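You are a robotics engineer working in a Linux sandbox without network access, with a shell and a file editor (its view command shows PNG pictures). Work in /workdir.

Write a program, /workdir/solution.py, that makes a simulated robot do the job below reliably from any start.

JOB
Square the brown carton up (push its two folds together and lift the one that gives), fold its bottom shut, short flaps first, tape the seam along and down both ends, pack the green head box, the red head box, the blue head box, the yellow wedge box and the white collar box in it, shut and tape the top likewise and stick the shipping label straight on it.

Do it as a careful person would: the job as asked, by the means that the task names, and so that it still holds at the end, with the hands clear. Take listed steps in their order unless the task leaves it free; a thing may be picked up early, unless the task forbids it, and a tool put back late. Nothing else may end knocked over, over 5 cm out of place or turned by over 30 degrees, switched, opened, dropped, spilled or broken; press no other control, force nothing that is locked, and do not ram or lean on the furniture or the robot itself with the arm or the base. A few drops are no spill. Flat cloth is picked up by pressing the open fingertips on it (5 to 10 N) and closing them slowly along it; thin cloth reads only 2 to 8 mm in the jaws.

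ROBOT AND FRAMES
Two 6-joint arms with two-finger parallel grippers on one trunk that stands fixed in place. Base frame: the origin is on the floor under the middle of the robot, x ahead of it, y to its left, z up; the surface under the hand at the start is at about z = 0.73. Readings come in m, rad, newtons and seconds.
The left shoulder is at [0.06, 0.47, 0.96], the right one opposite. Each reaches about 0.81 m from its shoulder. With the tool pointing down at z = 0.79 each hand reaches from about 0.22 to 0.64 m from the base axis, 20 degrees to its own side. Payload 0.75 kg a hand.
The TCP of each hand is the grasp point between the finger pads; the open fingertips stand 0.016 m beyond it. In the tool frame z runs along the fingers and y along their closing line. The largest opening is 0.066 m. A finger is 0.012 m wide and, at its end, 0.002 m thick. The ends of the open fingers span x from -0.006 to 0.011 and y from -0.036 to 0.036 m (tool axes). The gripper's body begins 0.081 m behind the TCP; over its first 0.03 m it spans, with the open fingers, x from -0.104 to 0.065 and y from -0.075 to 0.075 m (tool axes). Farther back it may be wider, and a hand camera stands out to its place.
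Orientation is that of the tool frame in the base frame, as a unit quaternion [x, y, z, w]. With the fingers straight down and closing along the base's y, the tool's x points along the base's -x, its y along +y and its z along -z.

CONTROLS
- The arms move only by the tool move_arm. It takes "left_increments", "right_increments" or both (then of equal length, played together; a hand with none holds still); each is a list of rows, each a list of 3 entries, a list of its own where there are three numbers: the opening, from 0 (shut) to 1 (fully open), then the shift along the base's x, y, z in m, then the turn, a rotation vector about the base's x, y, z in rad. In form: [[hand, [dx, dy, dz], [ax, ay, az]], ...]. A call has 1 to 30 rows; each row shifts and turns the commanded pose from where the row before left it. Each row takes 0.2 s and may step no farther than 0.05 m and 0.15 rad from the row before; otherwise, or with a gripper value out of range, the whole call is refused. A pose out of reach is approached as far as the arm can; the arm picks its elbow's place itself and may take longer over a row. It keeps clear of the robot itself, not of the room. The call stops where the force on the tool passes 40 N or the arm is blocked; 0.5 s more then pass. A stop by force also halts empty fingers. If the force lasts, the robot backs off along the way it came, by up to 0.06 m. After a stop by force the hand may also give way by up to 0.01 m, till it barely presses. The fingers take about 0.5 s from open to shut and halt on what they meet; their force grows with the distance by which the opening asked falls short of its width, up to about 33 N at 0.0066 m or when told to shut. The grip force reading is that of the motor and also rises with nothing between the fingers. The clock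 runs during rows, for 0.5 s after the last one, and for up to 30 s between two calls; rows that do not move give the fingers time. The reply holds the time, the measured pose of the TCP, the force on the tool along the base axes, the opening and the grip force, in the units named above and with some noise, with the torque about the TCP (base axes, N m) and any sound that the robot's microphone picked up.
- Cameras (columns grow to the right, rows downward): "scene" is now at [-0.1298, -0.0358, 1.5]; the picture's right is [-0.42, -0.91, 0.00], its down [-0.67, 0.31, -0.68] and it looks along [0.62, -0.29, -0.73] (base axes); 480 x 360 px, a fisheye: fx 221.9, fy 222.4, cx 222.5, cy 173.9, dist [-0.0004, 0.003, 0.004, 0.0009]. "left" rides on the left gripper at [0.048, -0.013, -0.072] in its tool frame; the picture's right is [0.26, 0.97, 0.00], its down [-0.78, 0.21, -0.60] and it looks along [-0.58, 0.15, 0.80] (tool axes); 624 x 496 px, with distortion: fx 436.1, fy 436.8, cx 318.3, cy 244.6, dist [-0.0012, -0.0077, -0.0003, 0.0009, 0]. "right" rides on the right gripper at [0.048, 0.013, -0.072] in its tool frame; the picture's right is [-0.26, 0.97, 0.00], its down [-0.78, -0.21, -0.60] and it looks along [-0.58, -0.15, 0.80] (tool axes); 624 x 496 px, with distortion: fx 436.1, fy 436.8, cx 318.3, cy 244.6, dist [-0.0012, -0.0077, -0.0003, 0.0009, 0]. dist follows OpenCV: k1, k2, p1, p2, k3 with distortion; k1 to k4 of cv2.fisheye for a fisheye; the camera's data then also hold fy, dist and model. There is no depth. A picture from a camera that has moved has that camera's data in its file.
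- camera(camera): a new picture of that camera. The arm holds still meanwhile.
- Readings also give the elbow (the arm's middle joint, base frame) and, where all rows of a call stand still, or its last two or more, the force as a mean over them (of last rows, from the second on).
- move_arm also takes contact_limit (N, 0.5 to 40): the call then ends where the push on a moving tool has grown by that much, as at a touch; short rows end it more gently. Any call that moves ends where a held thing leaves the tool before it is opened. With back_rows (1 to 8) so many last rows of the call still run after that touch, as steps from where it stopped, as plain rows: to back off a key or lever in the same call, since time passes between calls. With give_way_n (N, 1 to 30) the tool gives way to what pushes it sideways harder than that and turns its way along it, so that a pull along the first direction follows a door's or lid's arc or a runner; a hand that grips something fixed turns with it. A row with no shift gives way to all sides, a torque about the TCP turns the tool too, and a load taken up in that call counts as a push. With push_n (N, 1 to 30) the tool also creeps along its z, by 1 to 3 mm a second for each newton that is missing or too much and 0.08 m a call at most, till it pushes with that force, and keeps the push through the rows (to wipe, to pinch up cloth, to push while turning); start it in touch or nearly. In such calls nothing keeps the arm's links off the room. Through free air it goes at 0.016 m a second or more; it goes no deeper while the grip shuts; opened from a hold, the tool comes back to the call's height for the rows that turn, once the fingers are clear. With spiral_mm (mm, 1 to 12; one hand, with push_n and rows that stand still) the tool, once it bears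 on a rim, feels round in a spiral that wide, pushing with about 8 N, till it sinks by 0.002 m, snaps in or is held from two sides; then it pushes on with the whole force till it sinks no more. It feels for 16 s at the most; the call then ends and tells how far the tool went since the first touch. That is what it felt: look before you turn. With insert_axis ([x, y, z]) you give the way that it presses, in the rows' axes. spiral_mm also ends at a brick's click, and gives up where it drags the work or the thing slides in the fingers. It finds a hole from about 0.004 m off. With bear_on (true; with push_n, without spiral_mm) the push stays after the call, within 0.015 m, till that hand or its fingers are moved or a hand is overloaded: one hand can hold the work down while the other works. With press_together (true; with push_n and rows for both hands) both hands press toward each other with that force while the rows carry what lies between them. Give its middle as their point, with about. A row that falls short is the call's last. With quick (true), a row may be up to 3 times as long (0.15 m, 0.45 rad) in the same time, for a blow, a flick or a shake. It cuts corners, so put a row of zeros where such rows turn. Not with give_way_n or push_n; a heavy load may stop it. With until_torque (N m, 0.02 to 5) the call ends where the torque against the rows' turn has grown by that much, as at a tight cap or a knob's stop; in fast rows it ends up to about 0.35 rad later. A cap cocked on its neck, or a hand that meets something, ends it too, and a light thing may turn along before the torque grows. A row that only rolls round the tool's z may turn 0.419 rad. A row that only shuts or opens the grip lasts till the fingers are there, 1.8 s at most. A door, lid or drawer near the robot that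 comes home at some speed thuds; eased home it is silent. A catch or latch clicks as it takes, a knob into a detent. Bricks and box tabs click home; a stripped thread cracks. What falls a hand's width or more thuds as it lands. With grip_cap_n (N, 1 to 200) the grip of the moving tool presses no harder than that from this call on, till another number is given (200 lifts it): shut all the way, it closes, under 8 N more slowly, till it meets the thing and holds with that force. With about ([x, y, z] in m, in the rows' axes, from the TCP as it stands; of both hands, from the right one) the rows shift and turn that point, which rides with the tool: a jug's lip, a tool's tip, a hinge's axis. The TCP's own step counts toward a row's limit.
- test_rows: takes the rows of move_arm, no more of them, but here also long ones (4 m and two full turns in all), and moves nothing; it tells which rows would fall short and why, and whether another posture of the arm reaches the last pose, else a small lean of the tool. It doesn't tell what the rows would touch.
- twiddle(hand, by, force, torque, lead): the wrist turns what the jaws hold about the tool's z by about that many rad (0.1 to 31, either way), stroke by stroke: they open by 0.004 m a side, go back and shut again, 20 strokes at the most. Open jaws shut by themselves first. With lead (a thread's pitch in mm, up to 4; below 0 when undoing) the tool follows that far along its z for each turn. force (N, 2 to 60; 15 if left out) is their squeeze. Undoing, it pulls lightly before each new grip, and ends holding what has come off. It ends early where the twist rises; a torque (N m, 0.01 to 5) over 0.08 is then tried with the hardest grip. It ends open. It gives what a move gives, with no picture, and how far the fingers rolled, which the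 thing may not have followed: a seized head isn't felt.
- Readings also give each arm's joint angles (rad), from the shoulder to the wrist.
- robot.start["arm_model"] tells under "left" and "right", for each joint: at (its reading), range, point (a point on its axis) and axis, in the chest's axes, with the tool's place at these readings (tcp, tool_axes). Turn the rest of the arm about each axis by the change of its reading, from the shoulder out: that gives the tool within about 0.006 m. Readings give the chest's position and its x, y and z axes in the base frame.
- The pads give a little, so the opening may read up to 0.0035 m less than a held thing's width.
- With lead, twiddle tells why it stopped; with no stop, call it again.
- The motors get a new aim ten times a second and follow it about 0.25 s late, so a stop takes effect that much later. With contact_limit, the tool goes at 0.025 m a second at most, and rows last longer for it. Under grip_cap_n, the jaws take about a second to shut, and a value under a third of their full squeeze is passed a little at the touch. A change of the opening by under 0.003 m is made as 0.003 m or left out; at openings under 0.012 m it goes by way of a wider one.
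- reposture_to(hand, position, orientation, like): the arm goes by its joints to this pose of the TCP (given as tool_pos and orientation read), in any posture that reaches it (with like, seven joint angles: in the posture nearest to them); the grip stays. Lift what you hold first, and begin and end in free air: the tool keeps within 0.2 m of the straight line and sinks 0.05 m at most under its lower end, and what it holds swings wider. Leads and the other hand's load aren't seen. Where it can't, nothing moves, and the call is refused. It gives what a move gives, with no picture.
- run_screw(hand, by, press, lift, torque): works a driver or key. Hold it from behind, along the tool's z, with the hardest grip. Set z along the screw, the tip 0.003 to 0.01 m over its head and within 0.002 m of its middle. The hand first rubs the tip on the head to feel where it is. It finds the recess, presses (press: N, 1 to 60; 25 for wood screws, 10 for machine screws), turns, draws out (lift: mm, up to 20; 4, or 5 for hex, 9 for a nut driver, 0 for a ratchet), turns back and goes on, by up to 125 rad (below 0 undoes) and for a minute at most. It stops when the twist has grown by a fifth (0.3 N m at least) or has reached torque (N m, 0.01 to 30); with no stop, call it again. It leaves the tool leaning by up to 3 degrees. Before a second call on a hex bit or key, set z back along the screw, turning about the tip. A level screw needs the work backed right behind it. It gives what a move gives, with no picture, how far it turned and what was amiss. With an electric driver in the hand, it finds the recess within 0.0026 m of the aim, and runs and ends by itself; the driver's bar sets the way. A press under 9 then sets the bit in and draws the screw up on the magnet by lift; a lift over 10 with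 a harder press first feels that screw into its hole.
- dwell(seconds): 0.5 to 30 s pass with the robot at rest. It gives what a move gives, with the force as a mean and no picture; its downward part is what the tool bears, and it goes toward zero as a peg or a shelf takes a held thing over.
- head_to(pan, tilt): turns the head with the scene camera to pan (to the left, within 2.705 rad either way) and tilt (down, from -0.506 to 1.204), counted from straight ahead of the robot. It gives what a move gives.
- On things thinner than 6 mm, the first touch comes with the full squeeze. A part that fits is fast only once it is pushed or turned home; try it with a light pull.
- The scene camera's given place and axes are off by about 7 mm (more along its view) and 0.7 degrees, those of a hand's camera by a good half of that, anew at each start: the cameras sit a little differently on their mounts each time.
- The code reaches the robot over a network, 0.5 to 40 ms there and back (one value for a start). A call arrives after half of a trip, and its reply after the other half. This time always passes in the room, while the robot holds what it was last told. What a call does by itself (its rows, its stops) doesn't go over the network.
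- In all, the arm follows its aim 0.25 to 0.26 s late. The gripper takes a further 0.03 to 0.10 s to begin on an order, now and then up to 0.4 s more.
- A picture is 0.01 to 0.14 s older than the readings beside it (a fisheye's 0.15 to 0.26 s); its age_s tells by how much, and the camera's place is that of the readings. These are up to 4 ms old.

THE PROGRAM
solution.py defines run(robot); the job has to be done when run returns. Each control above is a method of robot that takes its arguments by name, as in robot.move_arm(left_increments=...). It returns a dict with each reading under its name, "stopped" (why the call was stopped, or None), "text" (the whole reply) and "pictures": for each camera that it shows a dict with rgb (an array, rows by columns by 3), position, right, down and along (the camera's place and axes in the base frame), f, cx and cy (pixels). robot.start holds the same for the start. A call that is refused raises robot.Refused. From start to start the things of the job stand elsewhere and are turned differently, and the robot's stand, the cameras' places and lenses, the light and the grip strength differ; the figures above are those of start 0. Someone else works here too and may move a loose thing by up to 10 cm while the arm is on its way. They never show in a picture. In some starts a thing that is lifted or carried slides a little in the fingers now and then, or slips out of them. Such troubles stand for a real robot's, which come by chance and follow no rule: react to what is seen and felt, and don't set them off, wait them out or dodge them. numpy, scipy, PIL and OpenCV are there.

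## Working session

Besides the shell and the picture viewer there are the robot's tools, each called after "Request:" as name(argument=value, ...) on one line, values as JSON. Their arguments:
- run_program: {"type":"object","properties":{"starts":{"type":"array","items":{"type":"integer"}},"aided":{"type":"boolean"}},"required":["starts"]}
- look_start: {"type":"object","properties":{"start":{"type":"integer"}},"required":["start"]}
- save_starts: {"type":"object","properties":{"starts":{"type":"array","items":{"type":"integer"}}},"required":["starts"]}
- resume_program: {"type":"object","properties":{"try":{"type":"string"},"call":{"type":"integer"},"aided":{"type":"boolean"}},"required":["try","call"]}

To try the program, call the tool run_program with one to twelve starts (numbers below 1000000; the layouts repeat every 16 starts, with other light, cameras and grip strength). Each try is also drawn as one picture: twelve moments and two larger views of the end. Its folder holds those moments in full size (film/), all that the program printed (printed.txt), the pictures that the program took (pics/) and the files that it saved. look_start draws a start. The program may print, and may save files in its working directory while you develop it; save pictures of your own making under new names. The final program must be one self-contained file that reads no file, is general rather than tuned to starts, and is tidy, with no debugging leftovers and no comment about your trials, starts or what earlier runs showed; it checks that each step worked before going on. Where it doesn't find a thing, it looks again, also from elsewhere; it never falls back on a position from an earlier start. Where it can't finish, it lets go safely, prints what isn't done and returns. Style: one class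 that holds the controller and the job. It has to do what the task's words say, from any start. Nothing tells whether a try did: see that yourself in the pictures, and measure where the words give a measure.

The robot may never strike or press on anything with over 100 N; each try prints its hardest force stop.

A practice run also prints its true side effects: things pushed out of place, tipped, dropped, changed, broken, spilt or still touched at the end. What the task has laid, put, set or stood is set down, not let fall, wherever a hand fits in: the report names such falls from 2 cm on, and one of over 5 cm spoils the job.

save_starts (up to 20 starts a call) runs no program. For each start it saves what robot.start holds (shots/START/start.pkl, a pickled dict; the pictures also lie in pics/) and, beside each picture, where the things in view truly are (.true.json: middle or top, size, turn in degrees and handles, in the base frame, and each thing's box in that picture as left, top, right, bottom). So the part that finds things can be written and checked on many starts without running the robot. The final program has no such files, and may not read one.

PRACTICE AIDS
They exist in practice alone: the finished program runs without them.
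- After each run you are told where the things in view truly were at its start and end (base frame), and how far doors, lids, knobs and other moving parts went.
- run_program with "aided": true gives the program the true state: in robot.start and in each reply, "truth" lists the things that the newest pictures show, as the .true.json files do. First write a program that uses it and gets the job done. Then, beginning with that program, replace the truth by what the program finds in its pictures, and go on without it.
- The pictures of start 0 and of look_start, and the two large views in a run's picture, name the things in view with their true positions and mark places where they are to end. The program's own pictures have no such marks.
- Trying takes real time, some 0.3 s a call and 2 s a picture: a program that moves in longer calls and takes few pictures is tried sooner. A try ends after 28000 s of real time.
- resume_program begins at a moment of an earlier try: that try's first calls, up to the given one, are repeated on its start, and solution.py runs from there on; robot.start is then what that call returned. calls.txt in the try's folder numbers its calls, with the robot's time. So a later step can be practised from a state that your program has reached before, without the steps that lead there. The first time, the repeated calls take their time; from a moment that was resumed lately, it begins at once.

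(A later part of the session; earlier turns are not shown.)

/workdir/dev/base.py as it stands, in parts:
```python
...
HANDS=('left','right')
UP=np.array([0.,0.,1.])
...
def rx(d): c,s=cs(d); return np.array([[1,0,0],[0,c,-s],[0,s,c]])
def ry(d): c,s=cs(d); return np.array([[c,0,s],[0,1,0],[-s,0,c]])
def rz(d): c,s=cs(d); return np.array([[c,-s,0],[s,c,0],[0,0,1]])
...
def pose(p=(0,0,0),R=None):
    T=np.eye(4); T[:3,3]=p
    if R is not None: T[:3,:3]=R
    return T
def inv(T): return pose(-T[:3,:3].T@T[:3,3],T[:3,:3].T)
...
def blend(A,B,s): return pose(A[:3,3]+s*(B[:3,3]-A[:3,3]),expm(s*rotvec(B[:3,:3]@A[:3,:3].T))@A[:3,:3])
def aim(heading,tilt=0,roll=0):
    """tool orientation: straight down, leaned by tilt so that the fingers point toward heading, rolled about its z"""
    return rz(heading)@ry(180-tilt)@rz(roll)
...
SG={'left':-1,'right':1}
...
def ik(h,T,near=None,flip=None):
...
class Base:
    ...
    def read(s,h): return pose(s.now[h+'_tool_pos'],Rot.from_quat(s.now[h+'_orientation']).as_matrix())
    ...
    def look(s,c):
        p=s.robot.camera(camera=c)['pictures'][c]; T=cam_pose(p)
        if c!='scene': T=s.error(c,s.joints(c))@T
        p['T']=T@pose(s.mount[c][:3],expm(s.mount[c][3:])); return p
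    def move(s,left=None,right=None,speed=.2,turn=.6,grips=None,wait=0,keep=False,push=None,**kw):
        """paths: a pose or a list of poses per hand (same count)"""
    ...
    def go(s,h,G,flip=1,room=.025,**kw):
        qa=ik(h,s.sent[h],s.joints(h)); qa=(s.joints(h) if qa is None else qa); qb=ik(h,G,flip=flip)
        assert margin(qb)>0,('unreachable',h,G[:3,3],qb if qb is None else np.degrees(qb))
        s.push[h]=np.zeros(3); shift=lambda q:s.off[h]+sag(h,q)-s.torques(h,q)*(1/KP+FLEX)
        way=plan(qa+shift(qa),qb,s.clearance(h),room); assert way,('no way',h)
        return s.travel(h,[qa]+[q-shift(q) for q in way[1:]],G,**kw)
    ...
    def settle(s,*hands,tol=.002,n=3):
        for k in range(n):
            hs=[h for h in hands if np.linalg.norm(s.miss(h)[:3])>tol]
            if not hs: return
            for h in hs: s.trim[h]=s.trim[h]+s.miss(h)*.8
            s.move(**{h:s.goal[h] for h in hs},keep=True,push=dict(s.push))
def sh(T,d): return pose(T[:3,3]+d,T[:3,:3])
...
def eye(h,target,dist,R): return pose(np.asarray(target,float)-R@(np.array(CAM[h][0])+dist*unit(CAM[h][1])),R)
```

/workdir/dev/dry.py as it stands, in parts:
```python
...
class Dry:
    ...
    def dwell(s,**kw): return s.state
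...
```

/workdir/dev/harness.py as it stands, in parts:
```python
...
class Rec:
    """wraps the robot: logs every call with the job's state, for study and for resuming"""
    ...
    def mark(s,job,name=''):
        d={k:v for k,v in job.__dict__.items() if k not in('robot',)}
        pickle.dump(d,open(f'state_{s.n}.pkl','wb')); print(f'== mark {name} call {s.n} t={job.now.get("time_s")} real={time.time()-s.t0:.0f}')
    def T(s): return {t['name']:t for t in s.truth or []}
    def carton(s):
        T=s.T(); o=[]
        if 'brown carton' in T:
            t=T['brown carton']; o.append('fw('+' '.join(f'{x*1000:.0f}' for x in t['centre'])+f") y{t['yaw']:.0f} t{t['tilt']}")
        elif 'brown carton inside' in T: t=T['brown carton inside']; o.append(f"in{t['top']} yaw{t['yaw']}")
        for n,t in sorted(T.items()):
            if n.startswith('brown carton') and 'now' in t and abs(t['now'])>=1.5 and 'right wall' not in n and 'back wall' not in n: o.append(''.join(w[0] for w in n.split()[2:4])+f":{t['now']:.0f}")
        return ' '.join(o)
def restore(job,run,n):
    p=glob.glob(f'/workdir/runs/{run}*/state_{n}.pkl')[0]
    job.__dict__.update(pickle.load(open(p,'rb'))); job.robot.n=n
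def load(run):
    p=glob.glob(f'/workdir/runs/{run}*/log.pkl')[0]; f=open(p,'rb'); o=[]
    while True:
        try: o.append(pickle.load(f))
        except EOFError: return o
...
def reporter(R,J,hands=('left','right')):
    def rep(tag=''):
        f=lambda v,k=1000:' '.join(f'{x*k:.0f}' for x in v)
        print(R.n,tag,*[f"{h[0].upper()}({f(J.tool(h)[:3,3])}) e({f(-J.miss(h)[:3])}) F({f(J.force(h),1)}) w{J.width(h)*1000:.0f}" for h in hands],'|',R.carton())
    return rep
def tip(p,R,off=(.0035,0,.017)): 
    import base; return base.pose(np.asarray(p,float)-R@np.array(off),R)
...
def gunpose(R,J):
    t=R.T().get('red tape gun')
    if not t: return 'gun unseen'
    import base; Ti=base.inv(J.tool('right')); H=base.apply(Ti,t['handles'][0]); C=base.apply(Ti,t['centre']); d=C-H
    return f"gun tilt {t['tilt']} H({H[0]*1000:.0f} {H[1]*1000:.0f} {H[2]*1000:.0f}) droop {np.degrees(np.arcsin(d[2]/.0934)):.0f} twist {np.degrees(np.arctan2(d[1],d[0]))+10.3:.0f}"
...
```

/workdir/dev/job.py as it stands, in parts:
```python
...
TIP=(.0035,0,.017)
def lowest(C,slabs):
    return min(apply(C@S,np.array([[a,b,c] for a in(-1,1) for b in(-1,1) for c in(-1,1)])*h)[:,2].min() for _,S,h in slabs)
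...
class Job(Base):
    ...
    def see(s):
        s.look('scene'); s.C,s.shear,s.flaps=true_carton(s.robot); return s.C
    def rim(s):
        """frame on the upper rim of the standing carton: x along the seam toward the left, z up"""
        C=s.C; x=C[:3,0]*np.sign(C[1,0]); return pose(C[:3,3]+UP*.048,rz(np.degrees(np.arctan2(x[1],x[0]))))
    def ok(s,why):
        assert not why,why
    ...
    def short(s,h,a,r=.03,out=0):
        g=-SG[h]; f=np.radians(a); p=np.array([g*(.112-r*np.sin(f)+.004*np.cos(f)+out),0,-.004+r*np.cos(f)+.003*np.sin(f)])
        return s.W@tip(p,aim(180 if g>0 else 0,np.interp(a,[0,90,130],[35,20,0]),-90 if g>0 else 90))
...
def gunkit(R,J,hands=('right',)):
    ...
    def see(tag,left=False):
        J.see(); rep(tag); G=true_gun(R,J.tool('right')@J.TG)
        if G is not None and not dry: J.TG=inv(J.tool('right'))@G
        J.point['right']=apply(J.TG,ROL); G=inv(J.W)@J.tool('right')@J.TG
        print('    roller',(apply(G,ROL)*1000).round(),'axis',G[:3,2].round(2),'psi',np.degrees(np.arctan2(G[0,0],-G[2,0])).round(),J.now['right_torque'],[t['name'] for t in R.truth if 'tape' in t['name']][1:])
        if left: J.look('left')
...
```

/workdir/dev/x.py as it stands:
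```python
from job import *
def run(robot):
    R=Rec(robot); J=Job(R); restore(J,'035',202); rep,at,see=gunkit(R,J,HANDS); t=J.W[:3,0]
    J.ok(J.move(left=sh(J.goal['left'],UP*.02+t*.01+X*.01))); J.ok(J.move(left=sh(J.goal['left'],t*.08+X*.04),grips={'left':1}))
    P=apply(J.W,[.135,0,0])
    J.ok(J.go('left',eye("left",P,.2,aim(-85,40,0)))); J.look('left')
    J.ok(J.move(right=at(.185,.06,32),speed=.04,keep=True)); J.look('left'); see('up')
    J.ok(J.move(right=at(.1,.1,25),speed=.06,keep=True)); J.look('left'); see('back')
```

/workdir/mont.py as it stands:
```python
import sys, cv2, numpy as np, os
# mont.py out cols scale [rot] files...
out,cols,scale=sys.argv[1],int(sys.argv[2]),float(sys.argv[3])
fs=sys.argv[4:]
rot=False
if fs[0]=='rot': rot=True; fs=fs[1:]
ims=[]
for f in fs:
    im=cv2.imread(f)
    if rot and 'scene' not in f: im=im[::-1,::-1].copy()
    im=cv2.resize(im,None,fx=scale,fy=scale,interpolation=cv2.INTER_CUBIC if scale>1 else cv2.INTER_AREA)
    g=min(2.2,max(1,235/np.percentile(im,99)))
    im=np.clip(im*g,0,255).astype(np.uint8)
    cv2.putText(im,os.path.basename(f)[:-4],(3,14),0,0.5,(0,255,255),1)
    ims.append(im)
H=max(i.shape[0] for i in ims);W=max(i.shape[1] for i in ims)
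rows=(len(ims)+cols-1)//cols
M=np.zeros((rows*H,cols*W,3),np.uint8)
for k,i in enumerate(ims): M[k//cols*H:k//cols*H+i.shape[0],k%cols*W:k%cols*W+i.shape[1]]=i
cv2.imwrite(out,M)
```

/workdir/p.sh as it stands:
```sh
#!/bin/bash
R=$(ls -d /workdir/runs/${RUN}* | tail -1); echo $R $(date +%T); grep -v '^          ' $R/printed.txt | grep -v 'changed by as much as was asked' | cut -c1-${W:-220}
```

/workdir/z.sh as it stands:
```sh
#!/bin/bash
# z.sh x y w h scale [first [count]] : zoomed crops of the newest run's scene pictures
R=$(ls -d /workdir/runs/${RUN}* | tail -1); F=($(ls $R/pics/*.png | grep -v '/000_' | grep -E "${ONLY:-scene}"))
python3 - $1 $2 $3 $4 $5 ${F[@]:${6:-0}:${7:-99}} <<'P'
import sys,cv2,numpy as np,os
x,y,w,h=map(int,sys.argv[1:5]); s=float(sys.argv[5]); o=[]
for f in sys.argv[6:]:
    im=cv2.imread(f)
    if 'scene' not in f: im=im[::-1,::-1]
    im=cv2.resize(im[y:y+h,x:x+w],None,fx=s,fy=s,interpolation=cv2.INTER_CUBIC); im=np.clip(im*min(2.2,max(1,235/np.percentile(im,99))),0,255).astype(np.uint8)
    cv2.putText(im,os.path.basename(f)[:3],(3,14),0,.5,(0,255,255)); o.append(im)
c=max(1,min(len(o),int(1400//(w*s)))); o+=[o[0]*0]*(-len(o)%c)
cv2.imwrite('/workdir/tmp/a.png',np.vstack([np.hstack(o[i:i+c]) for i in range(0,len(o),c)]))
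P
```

View /workdir/tmp/a.png

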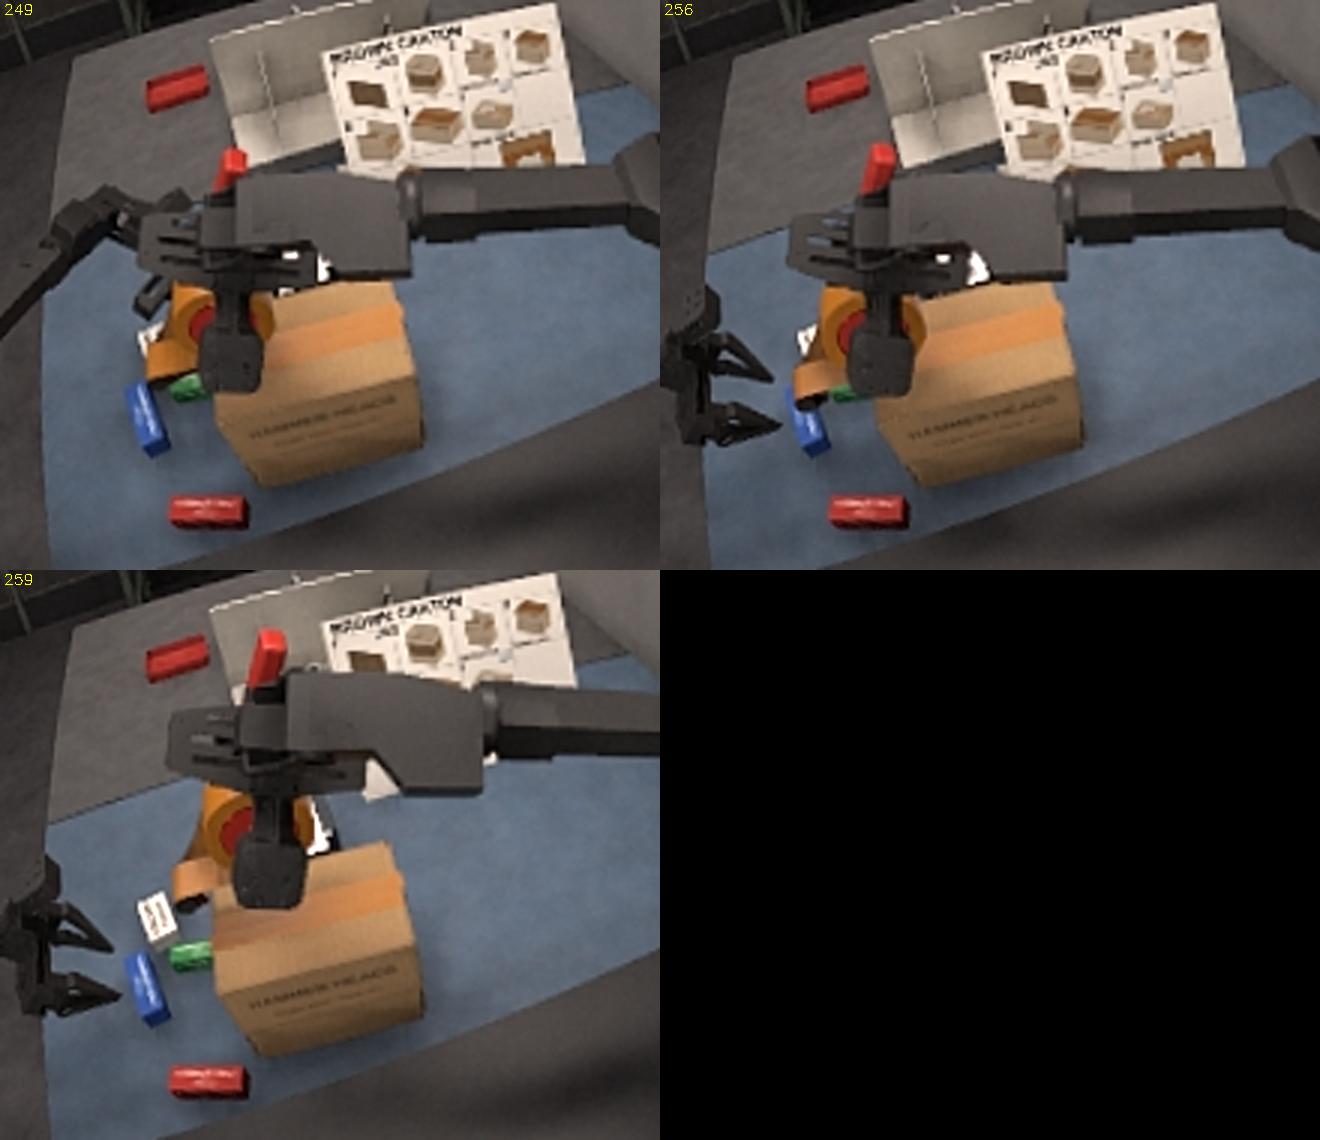

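```bash
cd /workdir && cat runs/025_start0/x.py runs/027_start0/x.py runs/028_start0/x.py; RUN=027 ./p.sh; RUN=028 ./p.sh; ls runs/02[3-8]*/state*
```

```text
from job import *
def run(robot):
    R=Rec(robot); J=Job(R); restore(J,'023',63); rep=Job.rep=staticmethod(reporter(R,J)); J.see()
    W=J.rim()
    def at(h,a,r,tilt):
        g=-SG[h]; f=np.radians(a); p=np.array([g*(.11-r*np.sin(f)+.003*np.cos(f)),0,-.004+r*np.cos(f)+.003*np.sin(f)])
        return W@tip(p,aim(180 if g>0 else 0,tilt,-90 if g>0 else 90))
    J.grip={h:0 for h in HANDS}
    for h in HANDS: J.ok(J.go(h,sh(at(h,0,.05,35),W[:3,0]*.03*-SG[h])))
    J.ok(J.move(**{h:sh(at(h,0,.05,35),W[:3,0]*.03*-SG[h]) for h in HANDS})); J.settle(*HANDS); rep(); print([np.degrees(J.joints(h)).round() for h in HANDS]); R.mark(J)
    P=lambda h,A,r=.04:[at(h,a,r,np.interp(a,[0,90,130],[35,22,8])) for a in A]
    for a0,top in ((0,45),(0,90)):
        J.ok(J.move(**{h:P(h,range(a0,top+1,15)) for h in HANDS},speed=.06,keep=True,wait=1)); J.look('scene'); rep(top)
        J.ok(J.move(**{h:P(h,range(top,-11,-10)) for h in HANDS},speed=.08,keep=True,wait=2)); J.look('scene'); rep('free')
    R.mark(J)
    for h,top in (('right',120),('left',140)):
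        J.ok(J.move(**{h:P(h,range(0,top+1,10))},speed=.06,keep=True,wait=1)); J.look('scene'); rep(top)
        J.ok(J.move(**{h:P(h,range(top,-11,-10))},speed=.08,keep=True,wait=2)); J.look('scene'); rep('free'); R.mark(J)
from job import *
def run(robot):
    R=Rec(robot); J=Job(R); restore(J,'026',102); rep=Job.rep=staticmethod(reporter(R,J)); J.see(); J.W=J.rim()
    both=lambda A,**k:{h:[J.short(h,a,**k) for a in A] for h in HANDS}
    J.ok(J.move(**both([20,35,45]),speed=.08,keep=True)); J.settle(*HANDS); 
    J.ok(J.move(**both(range(50,141,10)),speed=.06,keep=True,wait=1)); J.look('scene'); rep(140)
    for out in (0,.005,.01,.015):
        J.ok(J.move(**both([150],out=out),speed=.03,keep=True,wait=1)); J.look('scene'); rep(out)
    R.mark(J)
    J.ok(J.move(**both(range(150,9,-10)),speed=.08,keep=True,wait=2)); J.see(); rep('free'); R.mark(J)
from job import *
def run(robot):
    R=Rec(robot); J=Job(R); restore(J,'027',115); rep=Job.rep=staticmethod(reporter(R,J))
    both=lambda A,**k:{h:[J.short(h,a,**k) for a in A] for h in HANDS}
    R.dwell(seconds=20)
    J.ok(J.move(**both(range(150,9,-10)),speed=.08,keep=True,wait=2)); J.see(); rep('free'); R.mark(J)
    J.W=J.rim(); S={'left':-1,'right':1}
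    for h in HANDS: J.ok(J.go(h,sh(J.long(h,S[h],-20),UP*.04)))
    J.ok(J.move(**{h:J.long(h,S[h],-15) for h in HANDS})); J.settle(*HANDS); R.mark(J)
    for A in ((0,15,30),(45,60),(75,90,95),(100,)):
        J.ok(J.move(**{h:[J.long(h,S[h],b,.055) for b in A] for h in HANDS},speed=.04,keep=True,wait=1)); J.look('scene'); rep(A[-1])
    R.mark(J); R.dwell(seconds=30)
    J.ok(J.move(**{h:[J.long(h,S[h],b,.055) for b in range(90,9,-10)] for h in HANDS},speed=.06,keep=True,wait=1)); J.see(); rep('free'); R.mark(J)
/workdir/runs/027_start0 11:35:28
107 140 L(375 61 900) e(0 -3 6) F(-2 3 4) w0 R(353 -110 900) e(1 4 6) F(-2 -2 4) w0 | C(359 -24 854) x(13 99 0) z(0 -0 -100) sh87.4 rb123 lb120
109 0 L(375 62 896) e(-0 -6 6) F(2 -3 6) w0 R(353 -110 898) e(2 8 8) F(1 2 6) w0 | C(359 -24 854) x(13 99 -0) z(-0 -0 -100) sh87.4 rb126 lb127
111 0.005 L(373 64 890) e(-3 -9 -0) F(2 -6 3) w0 R(351 -113 892) e(0 9 1) F(5 5 4) w0 | C(358 -24 854) x(13 99 -0) z(0 -0 -100) sh87.4 rb139 lb138
113 0.01 L(370 67 888) e(-6 -11 -3) F(4 -8 4) w0 R(348 -116 889) e(-1 11 -1) F(4 9 1) w0 | C(356 -24 854) x(13 99 -0) z(-0 -0 -100) sh87.2 rb146 lb145
115 0.015 L(368 70 885) e(-10 -13 -5) F(4 -9 2) w0 R(345 -120 889) e(-4 13 -1) F(4 9 0) w0 | C(353 -24 854) x(12 99 -0) z(0 -0 -100) sh87.1 rb151 lb153
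== mark  call 115 t=234.9 real=21
117 free L(379 90 934) e(0 -4 -9) F(4 -4 -1) w0 R(347 -138 939) e(-0 6 -4) F(2 2 -1) w0 | C(356 -23 854) x(12 99 -0) z(-0 -0 -100) sh87.4 rb83 lb82
== mark  call 117 t=237.5 real=26
/workdir/runs/028_start0 11:35:28
118 free L(378 90 934) e(-0 -4 -8) F(3 -3 -0) w0 R(347 -138 939) e(0 6 -4) F(3 3 1) w0 | C(356 -24 854) x(12 99 -0) z(0 -0 -100) sh87.4 rb102 lb102
== mark  call 118 t=258.4 real=57
== mark  call 123 t=269.0 real=71
125 30 L(426 -10 974) e(16 11 8) F(9 -4 1) w0 R(290 -23 964) e(-13 4 -2) F(-6 -3 4) w0 | C(354 -18 854) x(4 100 0) z(0 0 -100) sh87.4 fb26 rb100 bb15 lb101
127 60 L(403 -9 963) e(16 9 17) F(8 -3 4) w0 R(307 -21 949) e(-17 9 3) F(-7 -2 6) w0 | C(357 -18 854) x(4 100 0) z(-0 0 -100) sh87.4 fb48 rb100 bb36 bt3 lb101
129 95 L(386 -13 943) e(9 4 29) F(5 -1 6) w0 R(336 -27 921) e(1 4 7) F(-1 1 7) w0 | C(346 -18 854) x(4 100 -0) z(0 -0 -100) sh87.4 fb91 ft6 rb100 bb57 bt-2 lb101
131 100 L(386 -14 943) e(10 3 33) F(4 1 7) w0 R(337 -27 921) e(2 4 11) F(-1 0 10) w0 | C(347 -18 854) x(4 100 -0) z(0 -0 -100) sh87.4 fb91 ft6 rb100 bb57 bt-2 lb101
== mark  call 131 t=275.2 real=88
134 free L(418 -25 985) e(-10 -2 14) F(-4 4 -0) w0 R(287 -24 961) e(4 0 -11) F(2 3 -1) w0 | C(336 -20 854) x(1 100 -0) z(0 -0 -100) sh87.4 fb53 rb94 bb32 lb95
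== mark  call 134 t=308.1 real=144
runs/023_start0/state_63.pkl
runs/025_start0/state_70.pkl
runs/025_start0/state_78.pkl
runs/025_start0/state_82.pkl
runs/025_start0/state_86.pkl
runs/026_start0/state_102.pkl
runs/026_start0/state_107.pkl
runs/027_start0/state_115.pkl
runs/027_start0/state_117.pkl
runs/028_start0/state_118.pkl
runs/028_start0/state_123.pkl
runs/028_start0/state_131.pkl
runs/028_start0/state_134.pkl
```

```bash
cd /workdir && cat > dev/x.py <<'E'
from job import *
def run(robot):
    R=Rec(robot); J=Job(R); restore(J,'025',70); rep=Job.rep=staticmethod(reporter(R,J,())); J.see(); J.W=J.rim()
    both=lambda A,**k:{h:[J.short(h,a,**k) for a in A] for h in HANDS}
    J.ok(J.move(**both([-10,0,20,35,45]),speed=.06,keep=True)); J.settle(*HANDS)
    for n in (1,3,6):
        J.ok(J.move(**both(range(50,141,10)),speed=.06,keep=True,wait=1)); J.ok(J.move(**both([150],out=.002),speed=.03,keep=True,wait=1)); J.look('scene'); rep('held')
        for i in range(n): R.dwell(seconds=30)
        rep('held')
        J.ok(J.move(**both(range(140,29,-10)),speed=.08,keep=True,wait=1)); rep(('free',n,J.now['time_s']))
        for d in (5,10,15): R.dwell(seconds=d); rep(d)
E
python3 dev/dry.py
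```

```text
dry ok
```

Request:
resume_program(try="runs/025_start0", call=70, aided=true)

```text
start 0: the program ran to its end; ended at 525 s after 36 calls; force stops 0; side effects: none; picture: runs/038_start0/film.png
truly, at the start (base frame, m): brown carton middle [0.355, -0.14, 0.732], turned -90.0 degrees; green head box middle [0.464, 0.138, 0.745], turned -101.0 degrees; brown carton inside top [0.313, -0.14, 0.808], turned -90.0 degrees; red head box middle [0.269, 0.167, 0.746], turned -108.0 degrees; blue head box middle [0.437, 0.229, 0.747], turned -171.0 degrees; yellow wedge box middle [0.625, 0.069, 0.745], turned 177.0 degrees; white collar box middle [0.55, 0.196, 0.744], turned 10.0 degrees; shipping label middle [0.585, -0.045, 0.805], turned -90.0 degrees; brown carton left wall middle [0.355, -0.105, 0.738], turned to 2.0 degrees (shut 90.0, open 0.0); brown carton left bottom flap middle [0.273, -0.105, 0.738], turned to 0.0 degrees (shut 90.0, open 0.0); brown carton front bottom flap middle [0.269, -0.14, 0.732], turned to 0.0 degrees (shut 90.0, open 0.0); brown carton left top flap middle [0.437, -0.105, 0.738], turned to 0.0 degrees (shut 90.0, open 0.0); brown carton back bottom flap middle [0.269, -0.29, 0.741], turned to 0.0 degrees (shut 90.0, open 0.0); brown carton back wall middle [0.355, -0.29, 0.741], turned to 178.0 degrees (shut 90.0, open 0.0); brown carton front top flap middle [0.441, -0.14, 0.732], turned to 0.0 degrees (shut 90.0, open 0.0); brown carton back top flap middle [0.441, -0.29, 0.741], turned to 0.0 degrees (shut 90.0, open 0.0)
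truly, at the end (base frame, m): brown carton middle [0.271, -0.03, 0.854], turned -97.0 degrees; green head box middle [0.464, 0.138, 0.745], turned -101.0 degrees; brown carton inside top [0.347, -0.039, 0.896], turned -97.0 degrees; red head box middle [0.269, 0.167, 0.746], turned -108.0 degrees; blue head box middle [0.437, 0.229, 0.747], turned -171.0 degrees; yellow wedge box middle [0.625, 0.069, 0.745], turned 177.0 degrees; white collar box middle [0.55, 0.196, 0.744], turned 10.0 degrees; shipping label middle [0.585, -0.045, 0.805], turned -90.0 degrees; brown carton left bottom flap middle [0.355, 0.033, 0.911], turned to 69.9 degrees (shut 90.0, open 0.0); brown carton right bottom flap middle [0.338, -0.117, 0.907], turned to 77.2 degrees (shut 90.0, open 0.0); brown carton right wall middle [0.332, -0.154, 0.854], turned to 87.4 degrees (shut 90.0, open 0.0); brown carton left wall middle [0.361, 0.068, 0.854], turned to 87.4 degrees (shut 90.0, open 0.0); brown carton front bottom flap middle [0.271, -0.03, 0.94], turned to 0.4 degrees (shut 90.0, open 0.0); brown carton back bottom flap middle [0.422, -0.056, 0.94], turned to 0.0 degrees (shut 90.0, open 0.0); brown carton back wall middle [0.422, -0.056, 0.854], turned to 92.6 degrees (shut 90.0, open 0.0); brown carton right top flap middle [0.332, -0.154, 0.772], turned to -0.0 degrees (shut 90.0, open 0.0)
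truly, parts that move: brown carton left wall turns from 90 (shut) to 0 (open) degrees: 2 at the start, 2 to 135.1 on the way, 87.4 at the end; brown carton left bottom flap turns from 90 (shut) to 0 (open) degrees: 0 at the start, 0 to 116.6 on the way, 69.9 at the end; brown carton front bottom flap turns from 90 (shut) to 0 (open) degrees: 0 at the start, 0 to 0.9 on the way, 0.4 at the end; brown carton left top flap turns from 90 (shut) to 0 (open) degrees: 0 at the start, 0 to 0 on the way, 0 at the end; brown carton back bottom flap turns from 90 (shut) to 0 (open) degrees: 0 at the start, 0 to 0 on the way, 0 at the end; brown carton back wall turns from 90 (shut) to 0 (open) degrees: 178 at the start, 45 to 178 on the way, 92.6 at the end; brown carton front top flap turns from 90 (shut) to 0 (open) degrees: 0 at the start, 0 to 6.4 on the way, 1.2 at the end; brown carton back top flap turns from 90 (shut) to 0 (open) degrees: 0 at the start, 0 to 4.7 on the way, 0.5 at the end
) sh87.5 ft2 rb77 lb66
82 10 | C(349 -33 854) x(14 99 -0) z(-0 0 -100) sh87.5 ft2 rb77 lb66
83 15 | C(349 -33 854) x(14 99 -0) z(-0 0 -100) sh87.5 ft2 rb77 lb66
86 held | C(350 -38 854) x(13 99 -0) z(0 -0 -100) sh87.4 rb126 lb111
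89 held | C(348 -39 854) x(13 99 0) z(0 0 -100) sh87.3 ft2 rb125 lb111
90 ('free', 3, 273.6) | C(348 -40 854) x(13 99 -0) z(0 -0 -100) sh87.5 rb77 lb67
91 5 | C(348 -40 854) x(13 99 -0) z(0 -0 -100) sh87.5 rb77 lb67
92 10 | C(348 -40 854) x(13 99 -0) z(0 -0 -100) sh87.5 rb77 lb67
93 15 | C(348 -40 854) x(13 99 -0) z(0 -0 -100) sh87.5 rb77 lb67
96 held | C(349 -42 854) x(13 99 0) z(0 0 -100) sh87.4 rb123 lb117
102 held | C(346 -42 854) x(12 99 0) z(0 0 -100) sh87.2 ft2 rb123 lb114
103 ('free', 6, 493.3) | C(346 -43 854) x(13 99 -0) z(-0 -0 -100) sh87.4 rb77 lb70
104 5 | C(346 -43 854) x(13 99 -0) z(-0 -0 -100) sh87.4 rb77 lb70
105 10 | C(346 -43 854) x(13 99 -0) z(-0 -0 -100) sh87.4 rb77 lb70
106 15 | C(346 -43 854) x(13 99 -0) z(-0 -0 -100) sh87.4 rb77 lb70
                                                                                                                                                                                                                                                                                                                                                                                                                                                                                                                                                                                                                                                                                                                                                                                                                                                                                                                                                                                                                                                                                                                                                                                                                                                                                                                                                                                                                                                                                                                                                            .
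```

```bash
cd /workdir && ./p.sh
```

```text
/workdir/runs/038_start0 11:50:11
78 held | C(352 -31 854) x(14 99 0) z(0 0 -100) sh89.1 ft3 rb125 lb111
79 held | C(349 -32 854) x(13 99 -0) z(0 -0 -100) sh88.3 ft4 rb128 lb111
80 ('free', 1, 145.3) | C(349 -33 854) x(14 99 -0) z(-0 0 -100) sh87.5 ft2 rb77 lb66
81 5 | C(349 -33 854) x(14 99 -0) z(-0 0 -100) sh87.5 ft2 rb77 lb66
82 10 | C(349 -33 854) x(14 99 -0) z(-0 0 -100) sh87.5 ft2 rb77 lb66
83 15 | C(349 -33 854) x(14 99 -0) z(-0 0 -100) sh87.5 ft2 rb77 lb66
86 held | C(350 -38 854) x(13 99 -0) z(0 -0 -100) sh87.4 rb126 lb111
89 held | C(348 -39 854) x(13 99 0) z(0 0 -100) sh87.3 ft2 rb125 lb111
90 ('free', 3, 273.6) | C(348 -40 854) x(13 99 -0) z(0 -0 -100) sh87.5 rb77 lb67
91 5 | C(348 -40 854) x(13 99 -0) z(0 -0 -100) sh87.5 rb77 lb67
92 10 | C(348 -40 854) x(13 99 -0) z(0 -0 -100) sh87.5 rb77 lb67
93 15 | C(348 -40 854) x(13 99 -0) z(0 -0 -100) sh87.5 rb77 lb67
96 held | C(349 -42 854) x(13 99 0) z(0 0 -100) sh87.4 rb123 lb117
102 held | C(346 -42 854) x(12 99 0) z(0 0 -100) sh87.2 ft2 rb123 lb114
103 ('free', 6, 493.3) | C(346 -43 854) x(13 99 -0) z(-0 -0 -100) sh87.4 rb77 lb70
104 5 | C(346 -43 854) x(13 99 -0) z(-0 -0 -100) sh87.4 rb77 lb70
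105 10 | C(346 -43 854) x(13 99 -0) z(-0 -0 -100) sh87.4 rb77 lb70
106 15 | C(346 -43 854) x(13 99 -0) z(-0 -0 -100) sh87.4 rb77 lb70
```

```bash
cd /workdir && cat >> dev/job.py <<'E'
def flip(J,to,rep,F=9):
    C=J.C; slabs=vis.carton(J.shear,J.flaps); W=J.rim(); A=W@pose([0,0,-.052]); held=inv(A)@C
    def hands(A,ang,out):
        return {h:A@pose(R=rx(ang))@tip([-SG[h]*(.1145+out),0,0],aim(180 if h=='left' else 0,90+33*np.cos(np.radians(ang)),0)@np.eye(3) if 0 else rx(180)@aim(180 if h=='left' else 0,90+33*np.cos(np.radians(ang))*-1*-1,0)) for h in HANDS}
    return hands,A,held,slabs
E
python3 - <<'E'
import sys; sys.path.insert(0,'/workdir/dev')
from job import *
def hands(A,ang,out,lean=33):
    return {h:A@pose(R=rx(ang))@tip([-SG[h]*(.1145+out),0,0],aim(180 if h=='left' else 0,90-lean*np.cos(np.radians(ang)),0)) for h in HANDS}
for c,hd in (((.352,-.025),84),((.33,-.15),90),((.30,-.15),100),((.36,-.2),80)):
  for sgn in (1,-1):
    print(c,hd,sgn)
    for ang in (180,135,90,45,0):
        z={180:.85,135:.885,90:.83,45:.83,0:.785}[ang]
        H=hands(pose([*c,z],rz(hd)),ang*sgn,0); o=[]
        for h in HANDS:
            for f in (1,-1):
                q=ik(h,H[h],flip=f); o.append('None' if q is None else str(np.degrees(q).round().astype(int)))
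        print('  ',ang,*o)
E
```

```text
(0.352, -0.025) 84 1
   180 [ 32  27 114  85  49  48] [  32   27  114  -95  -49 -132] [ 30  18 132 103  44  35] [  30   18  132  -77  -44 -145]
   135 [ 33  25 127 124  56 -23] [ 33  25 127 -56 -56 157] [ 34  18 144 143  58 -36] [ 34  18 144 -37 -58 144]
   90 [ 27  49 111 110  83 -71] [ 27  49 111 -70 -83 109] [ 24  45 129 120  87 -85] [ 24  45 129 -60 -87  95]
   45 [ 26  44  99  83  75 -94] [ 26  44  99 -97 -75  86] [  22   36  120   93   71 -108] [ 22  36 120 -87 -71  72]
   0 [  32   37  112   93   49 -143] [ 32  37 112 -87 -49  37] [  30   30  130  113   47 -159] [ 30  30 130 -67 -47  21]
(0.352, -0.025) 84 -1
   180 [ 32  27 114  85  49  48] [  32   27  114  -95  -49 -132] [ 30  18 132 103  44  35] [  30   18  132  -77  -44 -145]
   135 [ 26  36 102  81  76  91] [ 26  36 102 -99 -76 -89] [ 22  27 123  91  71  80] [  22   27  123  -89  -71 -100]
   90 [ 27  49 112 110  83 108] [ 27  49 112 -70 -83 -72] [ 25  45 130 120  88  94] [ 25  45 130 -60 -88 -86]
   45 [ 34  34 127 129  61 148] [ 34  34 127 -51 -61 -32] [ 36  30 142 147  67 137] [ 36  30 142 -33 -67 -43]
   0 [  32   37  112   93   49 -143] [ 32  37 112 -87 -49  37] [  30   30  130  113   47 -159] [ 30  30 130 -67 -47  21]
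(0.33, -0.15) 90 1
   180 [ 50  33 103  99  33  55] [  50   33  103  -81  -33 -125] [  5  15 138  78  59  31] [   5   15  138 -102  -59 -149]
   135 [ 55  30 116 154  41 -32] [ 55  30 116 -26 -41 148] [  1  15 150 104  70 -33] [  1  15 150 -76 -70 147]
   90 [ 47  51 104 134  72 -72] [ 47  51 104 -46 -72 108] [ -2  45 131  88  90 -86] [ -2  45 131 -92 -90  94]
   45 [ 43  47  93  99  61 -91] [ 43  47  93 -81 -61  89] [   1   35  123   70   81 -111] [   1   35  123 -110  -81   69]
   0 [  50   41  102  109   35 -138] [ 50  41 102 -71 -35  42] [   5   28  137   86   57 -162] [  5  28 137 -94 -57  18]
(0.33, -0.15) 90 -1
   180 [ 50  33 103  99  33  55] [  50   33  103  -81  -33 -125] [  5  15 138  78  59  31] [   5   15  138 -102  -59 -149]
   135 [43 39 96 96 60 95] [ 43  39  96 -84 -60 -85] [  1  25 125  68  83  76] [   1   25  125 -112  -83 -104]
   90 [ 47  51 105 135  72 107] [ 47  51 105 -45 -72 -73] [ -2  45 133  88  90  92] [ -2  45 133 -92 -90 -88]
   45 [ 56  38 114 158  48 143] [ 56  38 114 -22 -48 -37] [  2  29 149 109  73 134] [  2  29 149 -71 -73 -46]
   0 [  50   41  102  109   35 -138] [ 50  41 102 -71 -35  42] [   5   28  137   86   57 -162] [  5  28 137 -94 -57  18]
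(0.3, -0.15) 100 1
   180 [ 60  27 114 134  24  32] [  60   27  114  -46  -24 -148] [  5  18 133  69  64  32] [   5   18  133 -111  -64 -148]
   135 [  68   27  122 -173   43  -51] [ 68  27 122   7 -43 129] [  0  17 145  91  72 -29] [  0  17 145 -89 -72 151]
   90 [ 58  48 116 157  75 -84] [ 58  48 116 -23 -75  96] [ -1  46 126  79  92 -82] [  -1   46  126 -101  -92   98]
   45 [  51   40  110  122   55 -106] [ 51  40 110 -58 -55  74] [   4   37  118   62   85 -109] [   4   37  118 -118  -85   71]
   0 [  60   37  113  145   29 -160] [ 60  37 113 -35 -29  20] [   6   30  132   75   60 -159] [   6   30  132 -105  -60   21]
(0.3, -0.15) 100 -1
   180 [ 60  27 114 134  24  32] [  60   27  114  -46  -24 -148] [  5  18 133  69  64  32] [   5   18  133 -111  -64 -148]
   135 [ 51  32 112 118  52  80] [  51   32  112  -62  -52 -100] [  3  28 120  62  88  77] [   3   28  120 -118  -88 -103]
   90 [ 59  48 116 158  75  96] [ 59  48 116 -22 -75 -84] [ -1  46 127  79  91  97] [  -1   46  127 -101  -91  -83]
   45 [  69   36  120 -172   50  129] [ 69  36 120   8 -50 -51] [  0  30 144  96  73 139] [  0  30 144 -84 -73 -41]
   0 [  60   37  113  145   29 -160] [ 60  37 113 -35 -29  20] [   6   30  132   75   60 -159] [   6   30  132 -105  -60   21]
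(0.36, -0.2) 80 1
   180 [47 47 75 73 44 77] [  47   47   75 -107  -44 -103] [ -5  13 143  79  58  29] [  -5   13  143 -101  -58 -151]
   135 [ 50  41  93 123  39  -8] [ 50  41  93 -57 -39 172] [ -9  14 155 104  70 -36] [ -9  14 155 -76 -70 144]
   90 [ 44  62  75 116  68 -52] [ 44  62  75 -64 -68 128] [-13  45 135  87  90 -90] [-13  45 135 -93 -90  90]
   45 [ 42  64  54  82  69 -68] [ 42  64  54 -98 -69 112] [  -9   34  128   70   80 -114] [  -9   34  128 -110  -80   66]
   0 [  47   54   73   79   43 -111] [  47   54   73 -101  -43   69] [  -5   27  141   88   57 -166] [ -5  27 141 -92 -57  14]
(0.36, -0.2) 80 -1
   180 [47 47 75 73 44 77] [  47   47   75 -107  -44 -103] [ -5  13 143  79  58  29] [  -5   13  143 -101  -58 -151]
   135 [ 42  57  59  81  70 115] [ 42  57  59 -99 -70 -65] [ -9  23 130  68  83  73] [  -9   23  130 -112  -83 -107]
   90 [ 44  61  77 117  68 127] [ 44  61  77 -63 -68 -53] [-13  45 137  87  90  88] [-13  45 137 -93 -90 -92]
   45 [ 50  47  92 129  42 164] [ 50  47  92 -51 -42 -16] [ -8  29 153 109  75 130] [ -8  29 153 -71 -75 -50]
   0 [  47   54   73   79   43 -111] [  47   54   73 -101  -43   69] [  -5   27  141   88   57 -166] [ -5  27 141 -92 -57  14]
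```

```bash
cd /workdir && python3 - <<'E'
s=open('dev/job.py').read(); s=s[:s.index('def flip(J,to')]
s+='''def flip(J,to,rep,F=8):
    slabs=vis.carton(J.shear,J.flaps); A=J.rim()@pose([0,0,-.05]); held=inv(A@pose(R=rx(180)))@J.C
    def hands(A,ang,out): return {h:A@pose(R=rx(ang))@tip([-SG[h]*(.1145+out),0,0],aim(180 if h=='left' else 0,90-33*np.cos(np.radians(ang)),0)) for h in HANDS}
    sq=lambda A:{h:A[:3,0]*SG[h]*F for h in HANDS}
    J.grip={h:1. for h in HANDS}
    for h in HANDS: J.ok(J.go(h,hands(A,180,.035)[h]))
    J.ok(J.move(**hands(A,180,.008),speed=.1)); J.settle(*HANDS); rep('beside')
    J.ok(J.move(**hands(A,180,0),speed=.03,keep=True,wait=1,push=sq(A))); J.look('scene'); rep('squeezed')
    path=[]
    for u in np.linspace(0,1,19):
        G=blend(A,pose([to[0],to[1],A[2,3]],rz(to[2])),u); ang=180*(1-u); G[2,3]+=.73+(.015 if u<1 else -.001)-lowest(G@pose(R=rx(ang))@held,slabs); path.append((hands(G,ang,0),sq(G)))
    for a,b in ((0,6),(6,13),(13,19)):
        J.ok(J.move(**{h:[p[h] for p,_ in path[a:b]] for h in HANDS},push={h:[f[h] for _,f in path[a:b]] for h in HANDS},speed=.08,turn=.4,keep=True)); J.look('scene'); rep(b)
    J.ok(J.move(**hands(G,0,.03),speed=.05,keep=True)); J.see(); rep('off')
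'''
open('dev/job.py','w').write(s)
E
cat > dev/x.py <<'E'
from job import *
def run(robot):
    R=Rec(robot); J=Job(R); restore(J,'035',202); rep,at,see=gunkit(R,J,HANDS); t=J.W[:3,0]
    for z in (.035,.05,.065,.08):
        J.ok(J.move(right=at(.175,z,28),speed=.04,keep=True)); rep(z)
    J.ok(J.move(right=at(-.05,.08,15),keep=True)); J.ok(J.move(left=sh(J.goal['left'],UP*.04+t*.04)))
    G=pose([.32,-.584,.759],rz(10)); H=inv(J.TG); N=np.array([.24,0,-.029]); P=[G@pose(N+[-.06*a/60,0,.002+.0003*a],ry(a))@pose(-N)@H for a in range(0,61,10)]
    J.ok(J.go('right',sh(P[-1],UP*.06))); J.ok(J.go('right',sh(G@H,UP*.03))); J.settle('right'); see('above')
    J.ok(J.move(right=G@inv(J.TG),speed=.04,keep=True,wait=1)); see('down'); J.weight['right']=np.zeros(4)
    J.ok(J.move(grips={'right':.7},keep=True,wait=3)); J.ok(J.move(right=sh(J.goal['right'],UP*.07),keep=True)); J.load['right']=None; J.point['right']=np.array(TIP); J.see(); print(R.T().get('red tape gun')); R.mark(J)
    flip(J,(.32,-.13,90),rep); R.mark(J)
E
python3 dev/dry.py
```

```text
dry ok
```

Request:
resume_program(try="runs/035_start0", call=202, aided=true)

```text
start 0: the program ran to its end; ended at 371 s after 8 calls; force stops 0; side effects: none; picture: runs/039_start0/film.png
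truly, at the start (base frame, m): brown carton middle [0.355, -0.14, 0.732], turned -90.0 degrees; green head box middle [0.464, 0.138, 0.745], turned -101.0 degrees; brown carton inside top [0.313, -0.14, 0.808], turned -90.0 degrees; red head box middle [0.269, 0.167, 0.746], turned -108.0 degrees; blue head box middle [0.437, 0.229, 0.747], turned -171.0 degrees; yellow wedge box middle [0.625, 0.069, 0.745], turned 177.0 degrees; white collar box middle [0.55, 0.196, 0.744], turned 10.0 degrees; shipping label middle [0.585, -0.045, 0.805], turned -90.0 degrees; brown carton left wall middle [0.355, -0.105, 0.738], turned to 2.0 degrees (shut 90.0, open 0.0); brown carton left bottom flap middle [0.273, -0.105, 0.738], turned to 0.0 degrees (shut 90.0, open 0.0); brown carton front bottom flap middle [0.269, -0.14, 0.732], turned to 0.0 degrees (shut 90.0, open 0.0); brown carton left top flap middle [0.437, -0.105, 0.738], turned to 0.0 degrees (shut 90.0, open 0.0); brown carton back bottom flap middle [0.269, -0.29, 0.741], turned to 0.0 degrees (shut 90.0, open 0.0); brown carton back wall middle [0.355, -0.29, 0.741], turned to 178.0 degrees (shut 90.0, open 0.0); brown carton front top flap middle [0.441, -0.14, 0.732], turned to 0.0 degrees (shut 90.0, open 0.0); brown carton back top flap middle [0.441, -0.29, 0.741], turned to 0.0 degrees (shut 90.0, open 0.0)
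truly, at the end (base frame, m): brown carton middle [0.276, -0.014, 0.854], turned -96.0 degrees; green head box middle [0.464, 0.138, 0.745], turned -101.0 degrees; brown carton inside top [0.352, -0.022, 0.896], turned -96.0 degrees; red head box middle [0.269, 0.167, 0.746], turned -108.0 degrees; blue head box middle [0.437, 0.229, 0.747], turned -171.0 degrees; yellow wedge box middle [0.625, 0.069, 0.745], turned 177.0 degrees; white collar box middle [0.55, 0.196, 0.744], turned 10.0 degrees; shipping label middle [0.585, -0.045, 0.805], turned -90.0 degrees; brown carton left bottom flap middle [0.358, 0.049, 0.895], turned to 94.5 degrees (shut 90.0, open 0.0); brown carton left wall middle [0.363, 0.087, 0.854], turned to 87.5 degrees (shut 90.0, open 0.0); brown carton back bottom flap middle [0.39, -0.032, 0.902], turned to 90.4 degrees (shut 90.0, open 0.0); red tape gun middle [0.396, -0.427, 0.759], turned 24.0 degrees; brown carton back wall middle [0.428, -0.035, 0.854], turned to 92.5 degrees (shut 90.0, open 0.0); brown carton front bottom flap middle [0.314, -0.018, 0.902], turned to 90.4 degrees (shut 90.0, open 0.0); brown carton back top flap middle [0.427, -0.035, 0.768], turned to 0.5 degrees (shut 90.0, open 0.0); brown carton front top flap middle [0.276, -0.014, 0.768], turned to 0.9 degrees (shut 90.0, open 0.0)
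truly, parts that move: brown carton left wall turns from 90 (shut) to 0 (open) degrees: 2 at the start, 2 to 87.5 on the way, 87.5 at the end; brown carton left bottom flap turns from 90 (shut) to 0 (open) degrees: 0 at the start, 0 to 94.5 on the way, 94.5 at the end; brown carton front bottom flap turns from 90 (shut) to 0 (open) degrees: 0 at the start, 0 to 90.4 on the way, 90.4 at the end; brown carton left top flap turns from 90 (shut) to 0 (open) degrees: 0 at the start, 0 to 0 on the way, 0 at the end; brown carton back bottom flap turns from 90 (shut) to 0 (open) degrees: 0 at the start, 0 to 90.4 on the way, 90.4 at the end; brown carton back wall turns from 90 (shut) to 0 (open) degrees: 178 at the start, 92.5 to 178 on the way, 92.5 at the end; brown carton front top flap turns from 90 (shut) to 0 (open) degrees: 0 at the start, 0 to 0.9 on the way, 0.9 at the end; brown carton back top flap turns from 90 (shut) to 0 (open) degrees: 0 at the start, 0 to 0.5 on the way, 0.5 at the end
203 0.035 L(421 42 920) e(-1 3 4) F(1 -1 13) w10 R(337 40 1077) e(3 2 -4) F(-2 -6 -6) w22 | C(352 -25 854) x(10 100 0) z(-0 0 -100) sh87.5 fb90 bb90 lb94
204 0.05 L(421 42 920) e(-1 3 4) F(1 0 13) w10 R(337 39 1095) e(3 2 -1) F(-2 -6 -7) w22 | C(352 -25 854) x(10 100 0) z(-0 0 -100) sh87.5 fb90 bb90 lb94
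   [205] heard: snap
205 0.065 L(421 42 920) e(-1 3 4) F(1 -0 12) w10 R(337 39 1108) e(3 2 -3) F(-2 -7 -7) w22 | C(352 -25 854) x(10 100 0) z(-0 0 -100) sh87.5 fb90 bb90 lb94
206 0.08 L(421 42 920) e(-1 3 4) F(1 -1 12) w10 R(338 40 1122) e(3 3 -4) F(-3 -8 -8) w22 | C(352 -25 854) x(10 100 0) z(-0 0 -100) sh87.5 fb90 bb90 lb94
   [210] stopped: stopped in row 17 (right hand): the held thing left the tool; the commanded pose is now the measured one
FAILED AssertionError('stopped in row 17 (right hand): the held thing left the tool; the commanded pose is now the measured one') ['run:8', 'ok:19']
                                                                                                                                                                                                                                                                                                                                                                                                                                                                                                                                                                                                                                                                                                                                                                                                                                                                                                                                                                                                                                                                                                                                                                                                                                                                                                                                                                                                                                                                                                                                                            .
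```

```bash
cd /workdir && W=260 ./p.sh; ./z.sh 60 90 300 220 1.5
```

```text
/workdir/runs/039_start0 11:53:34
203 0.035 L(421 42 920) e(-1 3 4) F(1 -1 13) w10 R(337 40 1077) e(3 2 -4) F(-2 -6 -6) w22 | C(352 -25 854) x(10 100 0) z(-0 0 -100) sh87.5 fb90 bb90 lb94
204 0.05 L(421 42 920) e(-1 3 4) F(1 0 13) w10 R(337 39 1095) e(3 2 -1) F(-2 -6 -7) w22 | C(352 -25 854) x(10 100 0) z(-0 0 -100) sh87.5 fb90 bb90 lb94
   [205] heard: snap
205 0.065 L(421 42 920) e(-1 3 4) F(1 -0 12) w10 R(337 39 1108) e(3 2 -3) F(-2 -7 -7) w22 | C(352 -25 854) x(10 100 0) z(-0 0 -100) sh87.5 fb90 bb90 lb94
206 0.08 L(421 42 920) e(-1 3 4) F(1 -1 12) w10 R(338 40 1122) e(3 3 -4) F(-3 -8 -8) w22 | C(352 -25 854) x(10 100 0) z(-0 0 -100) sh87.5 fb90 bb90 lb94
   [210] stopped: stopped in row 17 (right hand): the held thing left the tool; the commanded pose is now the measured one
FAILED AssertionError('stopped in row 17 (right hand): the held thing left the tool; the commanded pose is now the measured one') ['run:8', 'ok:19']
```

View /workdir/tmp/a.png

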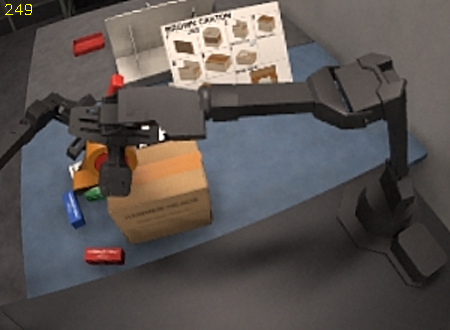

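```bash
cd /workdir && python3 - <<'E'
import sys; sys.path.insert(0,'dev')
from harness import *
for k,n,kw,r in load('039'):
    g=[t for t in r.get('truth',[]) if 'gun' in t['name']]
    if k>206: print(k,n,[(h[0],len(v)) for h,v in kw.items() if 'incr' in h],r.get('time_s'),r.get('right_tool_pos'),r.get('right_orientation'),r.get('right_width'),r.get('right_grip_force'),[(t['centre'],t['tilt'],t['handles']) for t in g],[l for l in r['text'].split('\n') if 'heard' in l])
E
ls runs/039_start0/film; python3 mont.py tmp/a.png 3 1 $(ls runs/039_start0/film/*.png | tail -6)
```

```text
207 move_arm [('r', 5)] 359.3 [0.3187, -0.1381, 1.146] [0.939, -0.126, 0.295, -0.123] 0.0217 33.5 [([0.344, -0.146, 1.102], 91, [[0.342, -0.154, 1.197]])] []
208 move_arm [('l', 4)] 360.6 [0.3175, -0.139, 1.1451] [0.94, -0.125, 0.292, -0.121] 0.0217 32.8 [([0.342, -0.147, 1.101], 90, [[0.341, -0.155, 1.196]])] []
209 move_arm [('r', 24)] 366.1 [0.4551, -0.5556, 1.0074] [-0.058, 0.998, 0.012, -0.037] 0.0217 33.0 [([0.453, -0.539, 0.959], 59, [[0.41, -0.565, 1.039]])] []
210 move_arm [('r', 23)] 370.9 [0.412, -0.5092, 0.8497] [-0.014, 0.844, 0.353, 0.403] 0.0 26.0 [([0.396, -0.427, 0.759], 0, [[0.317, -0.481, 0.759]])] []
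00_354s.png
01_354s.png
02_354s.png
03_354s.png
04_354s.png
05_354s.png
06_354s.png
07_354s.png
08_354s.png
09_371s.png
10_371s.png
11_371s.png
```

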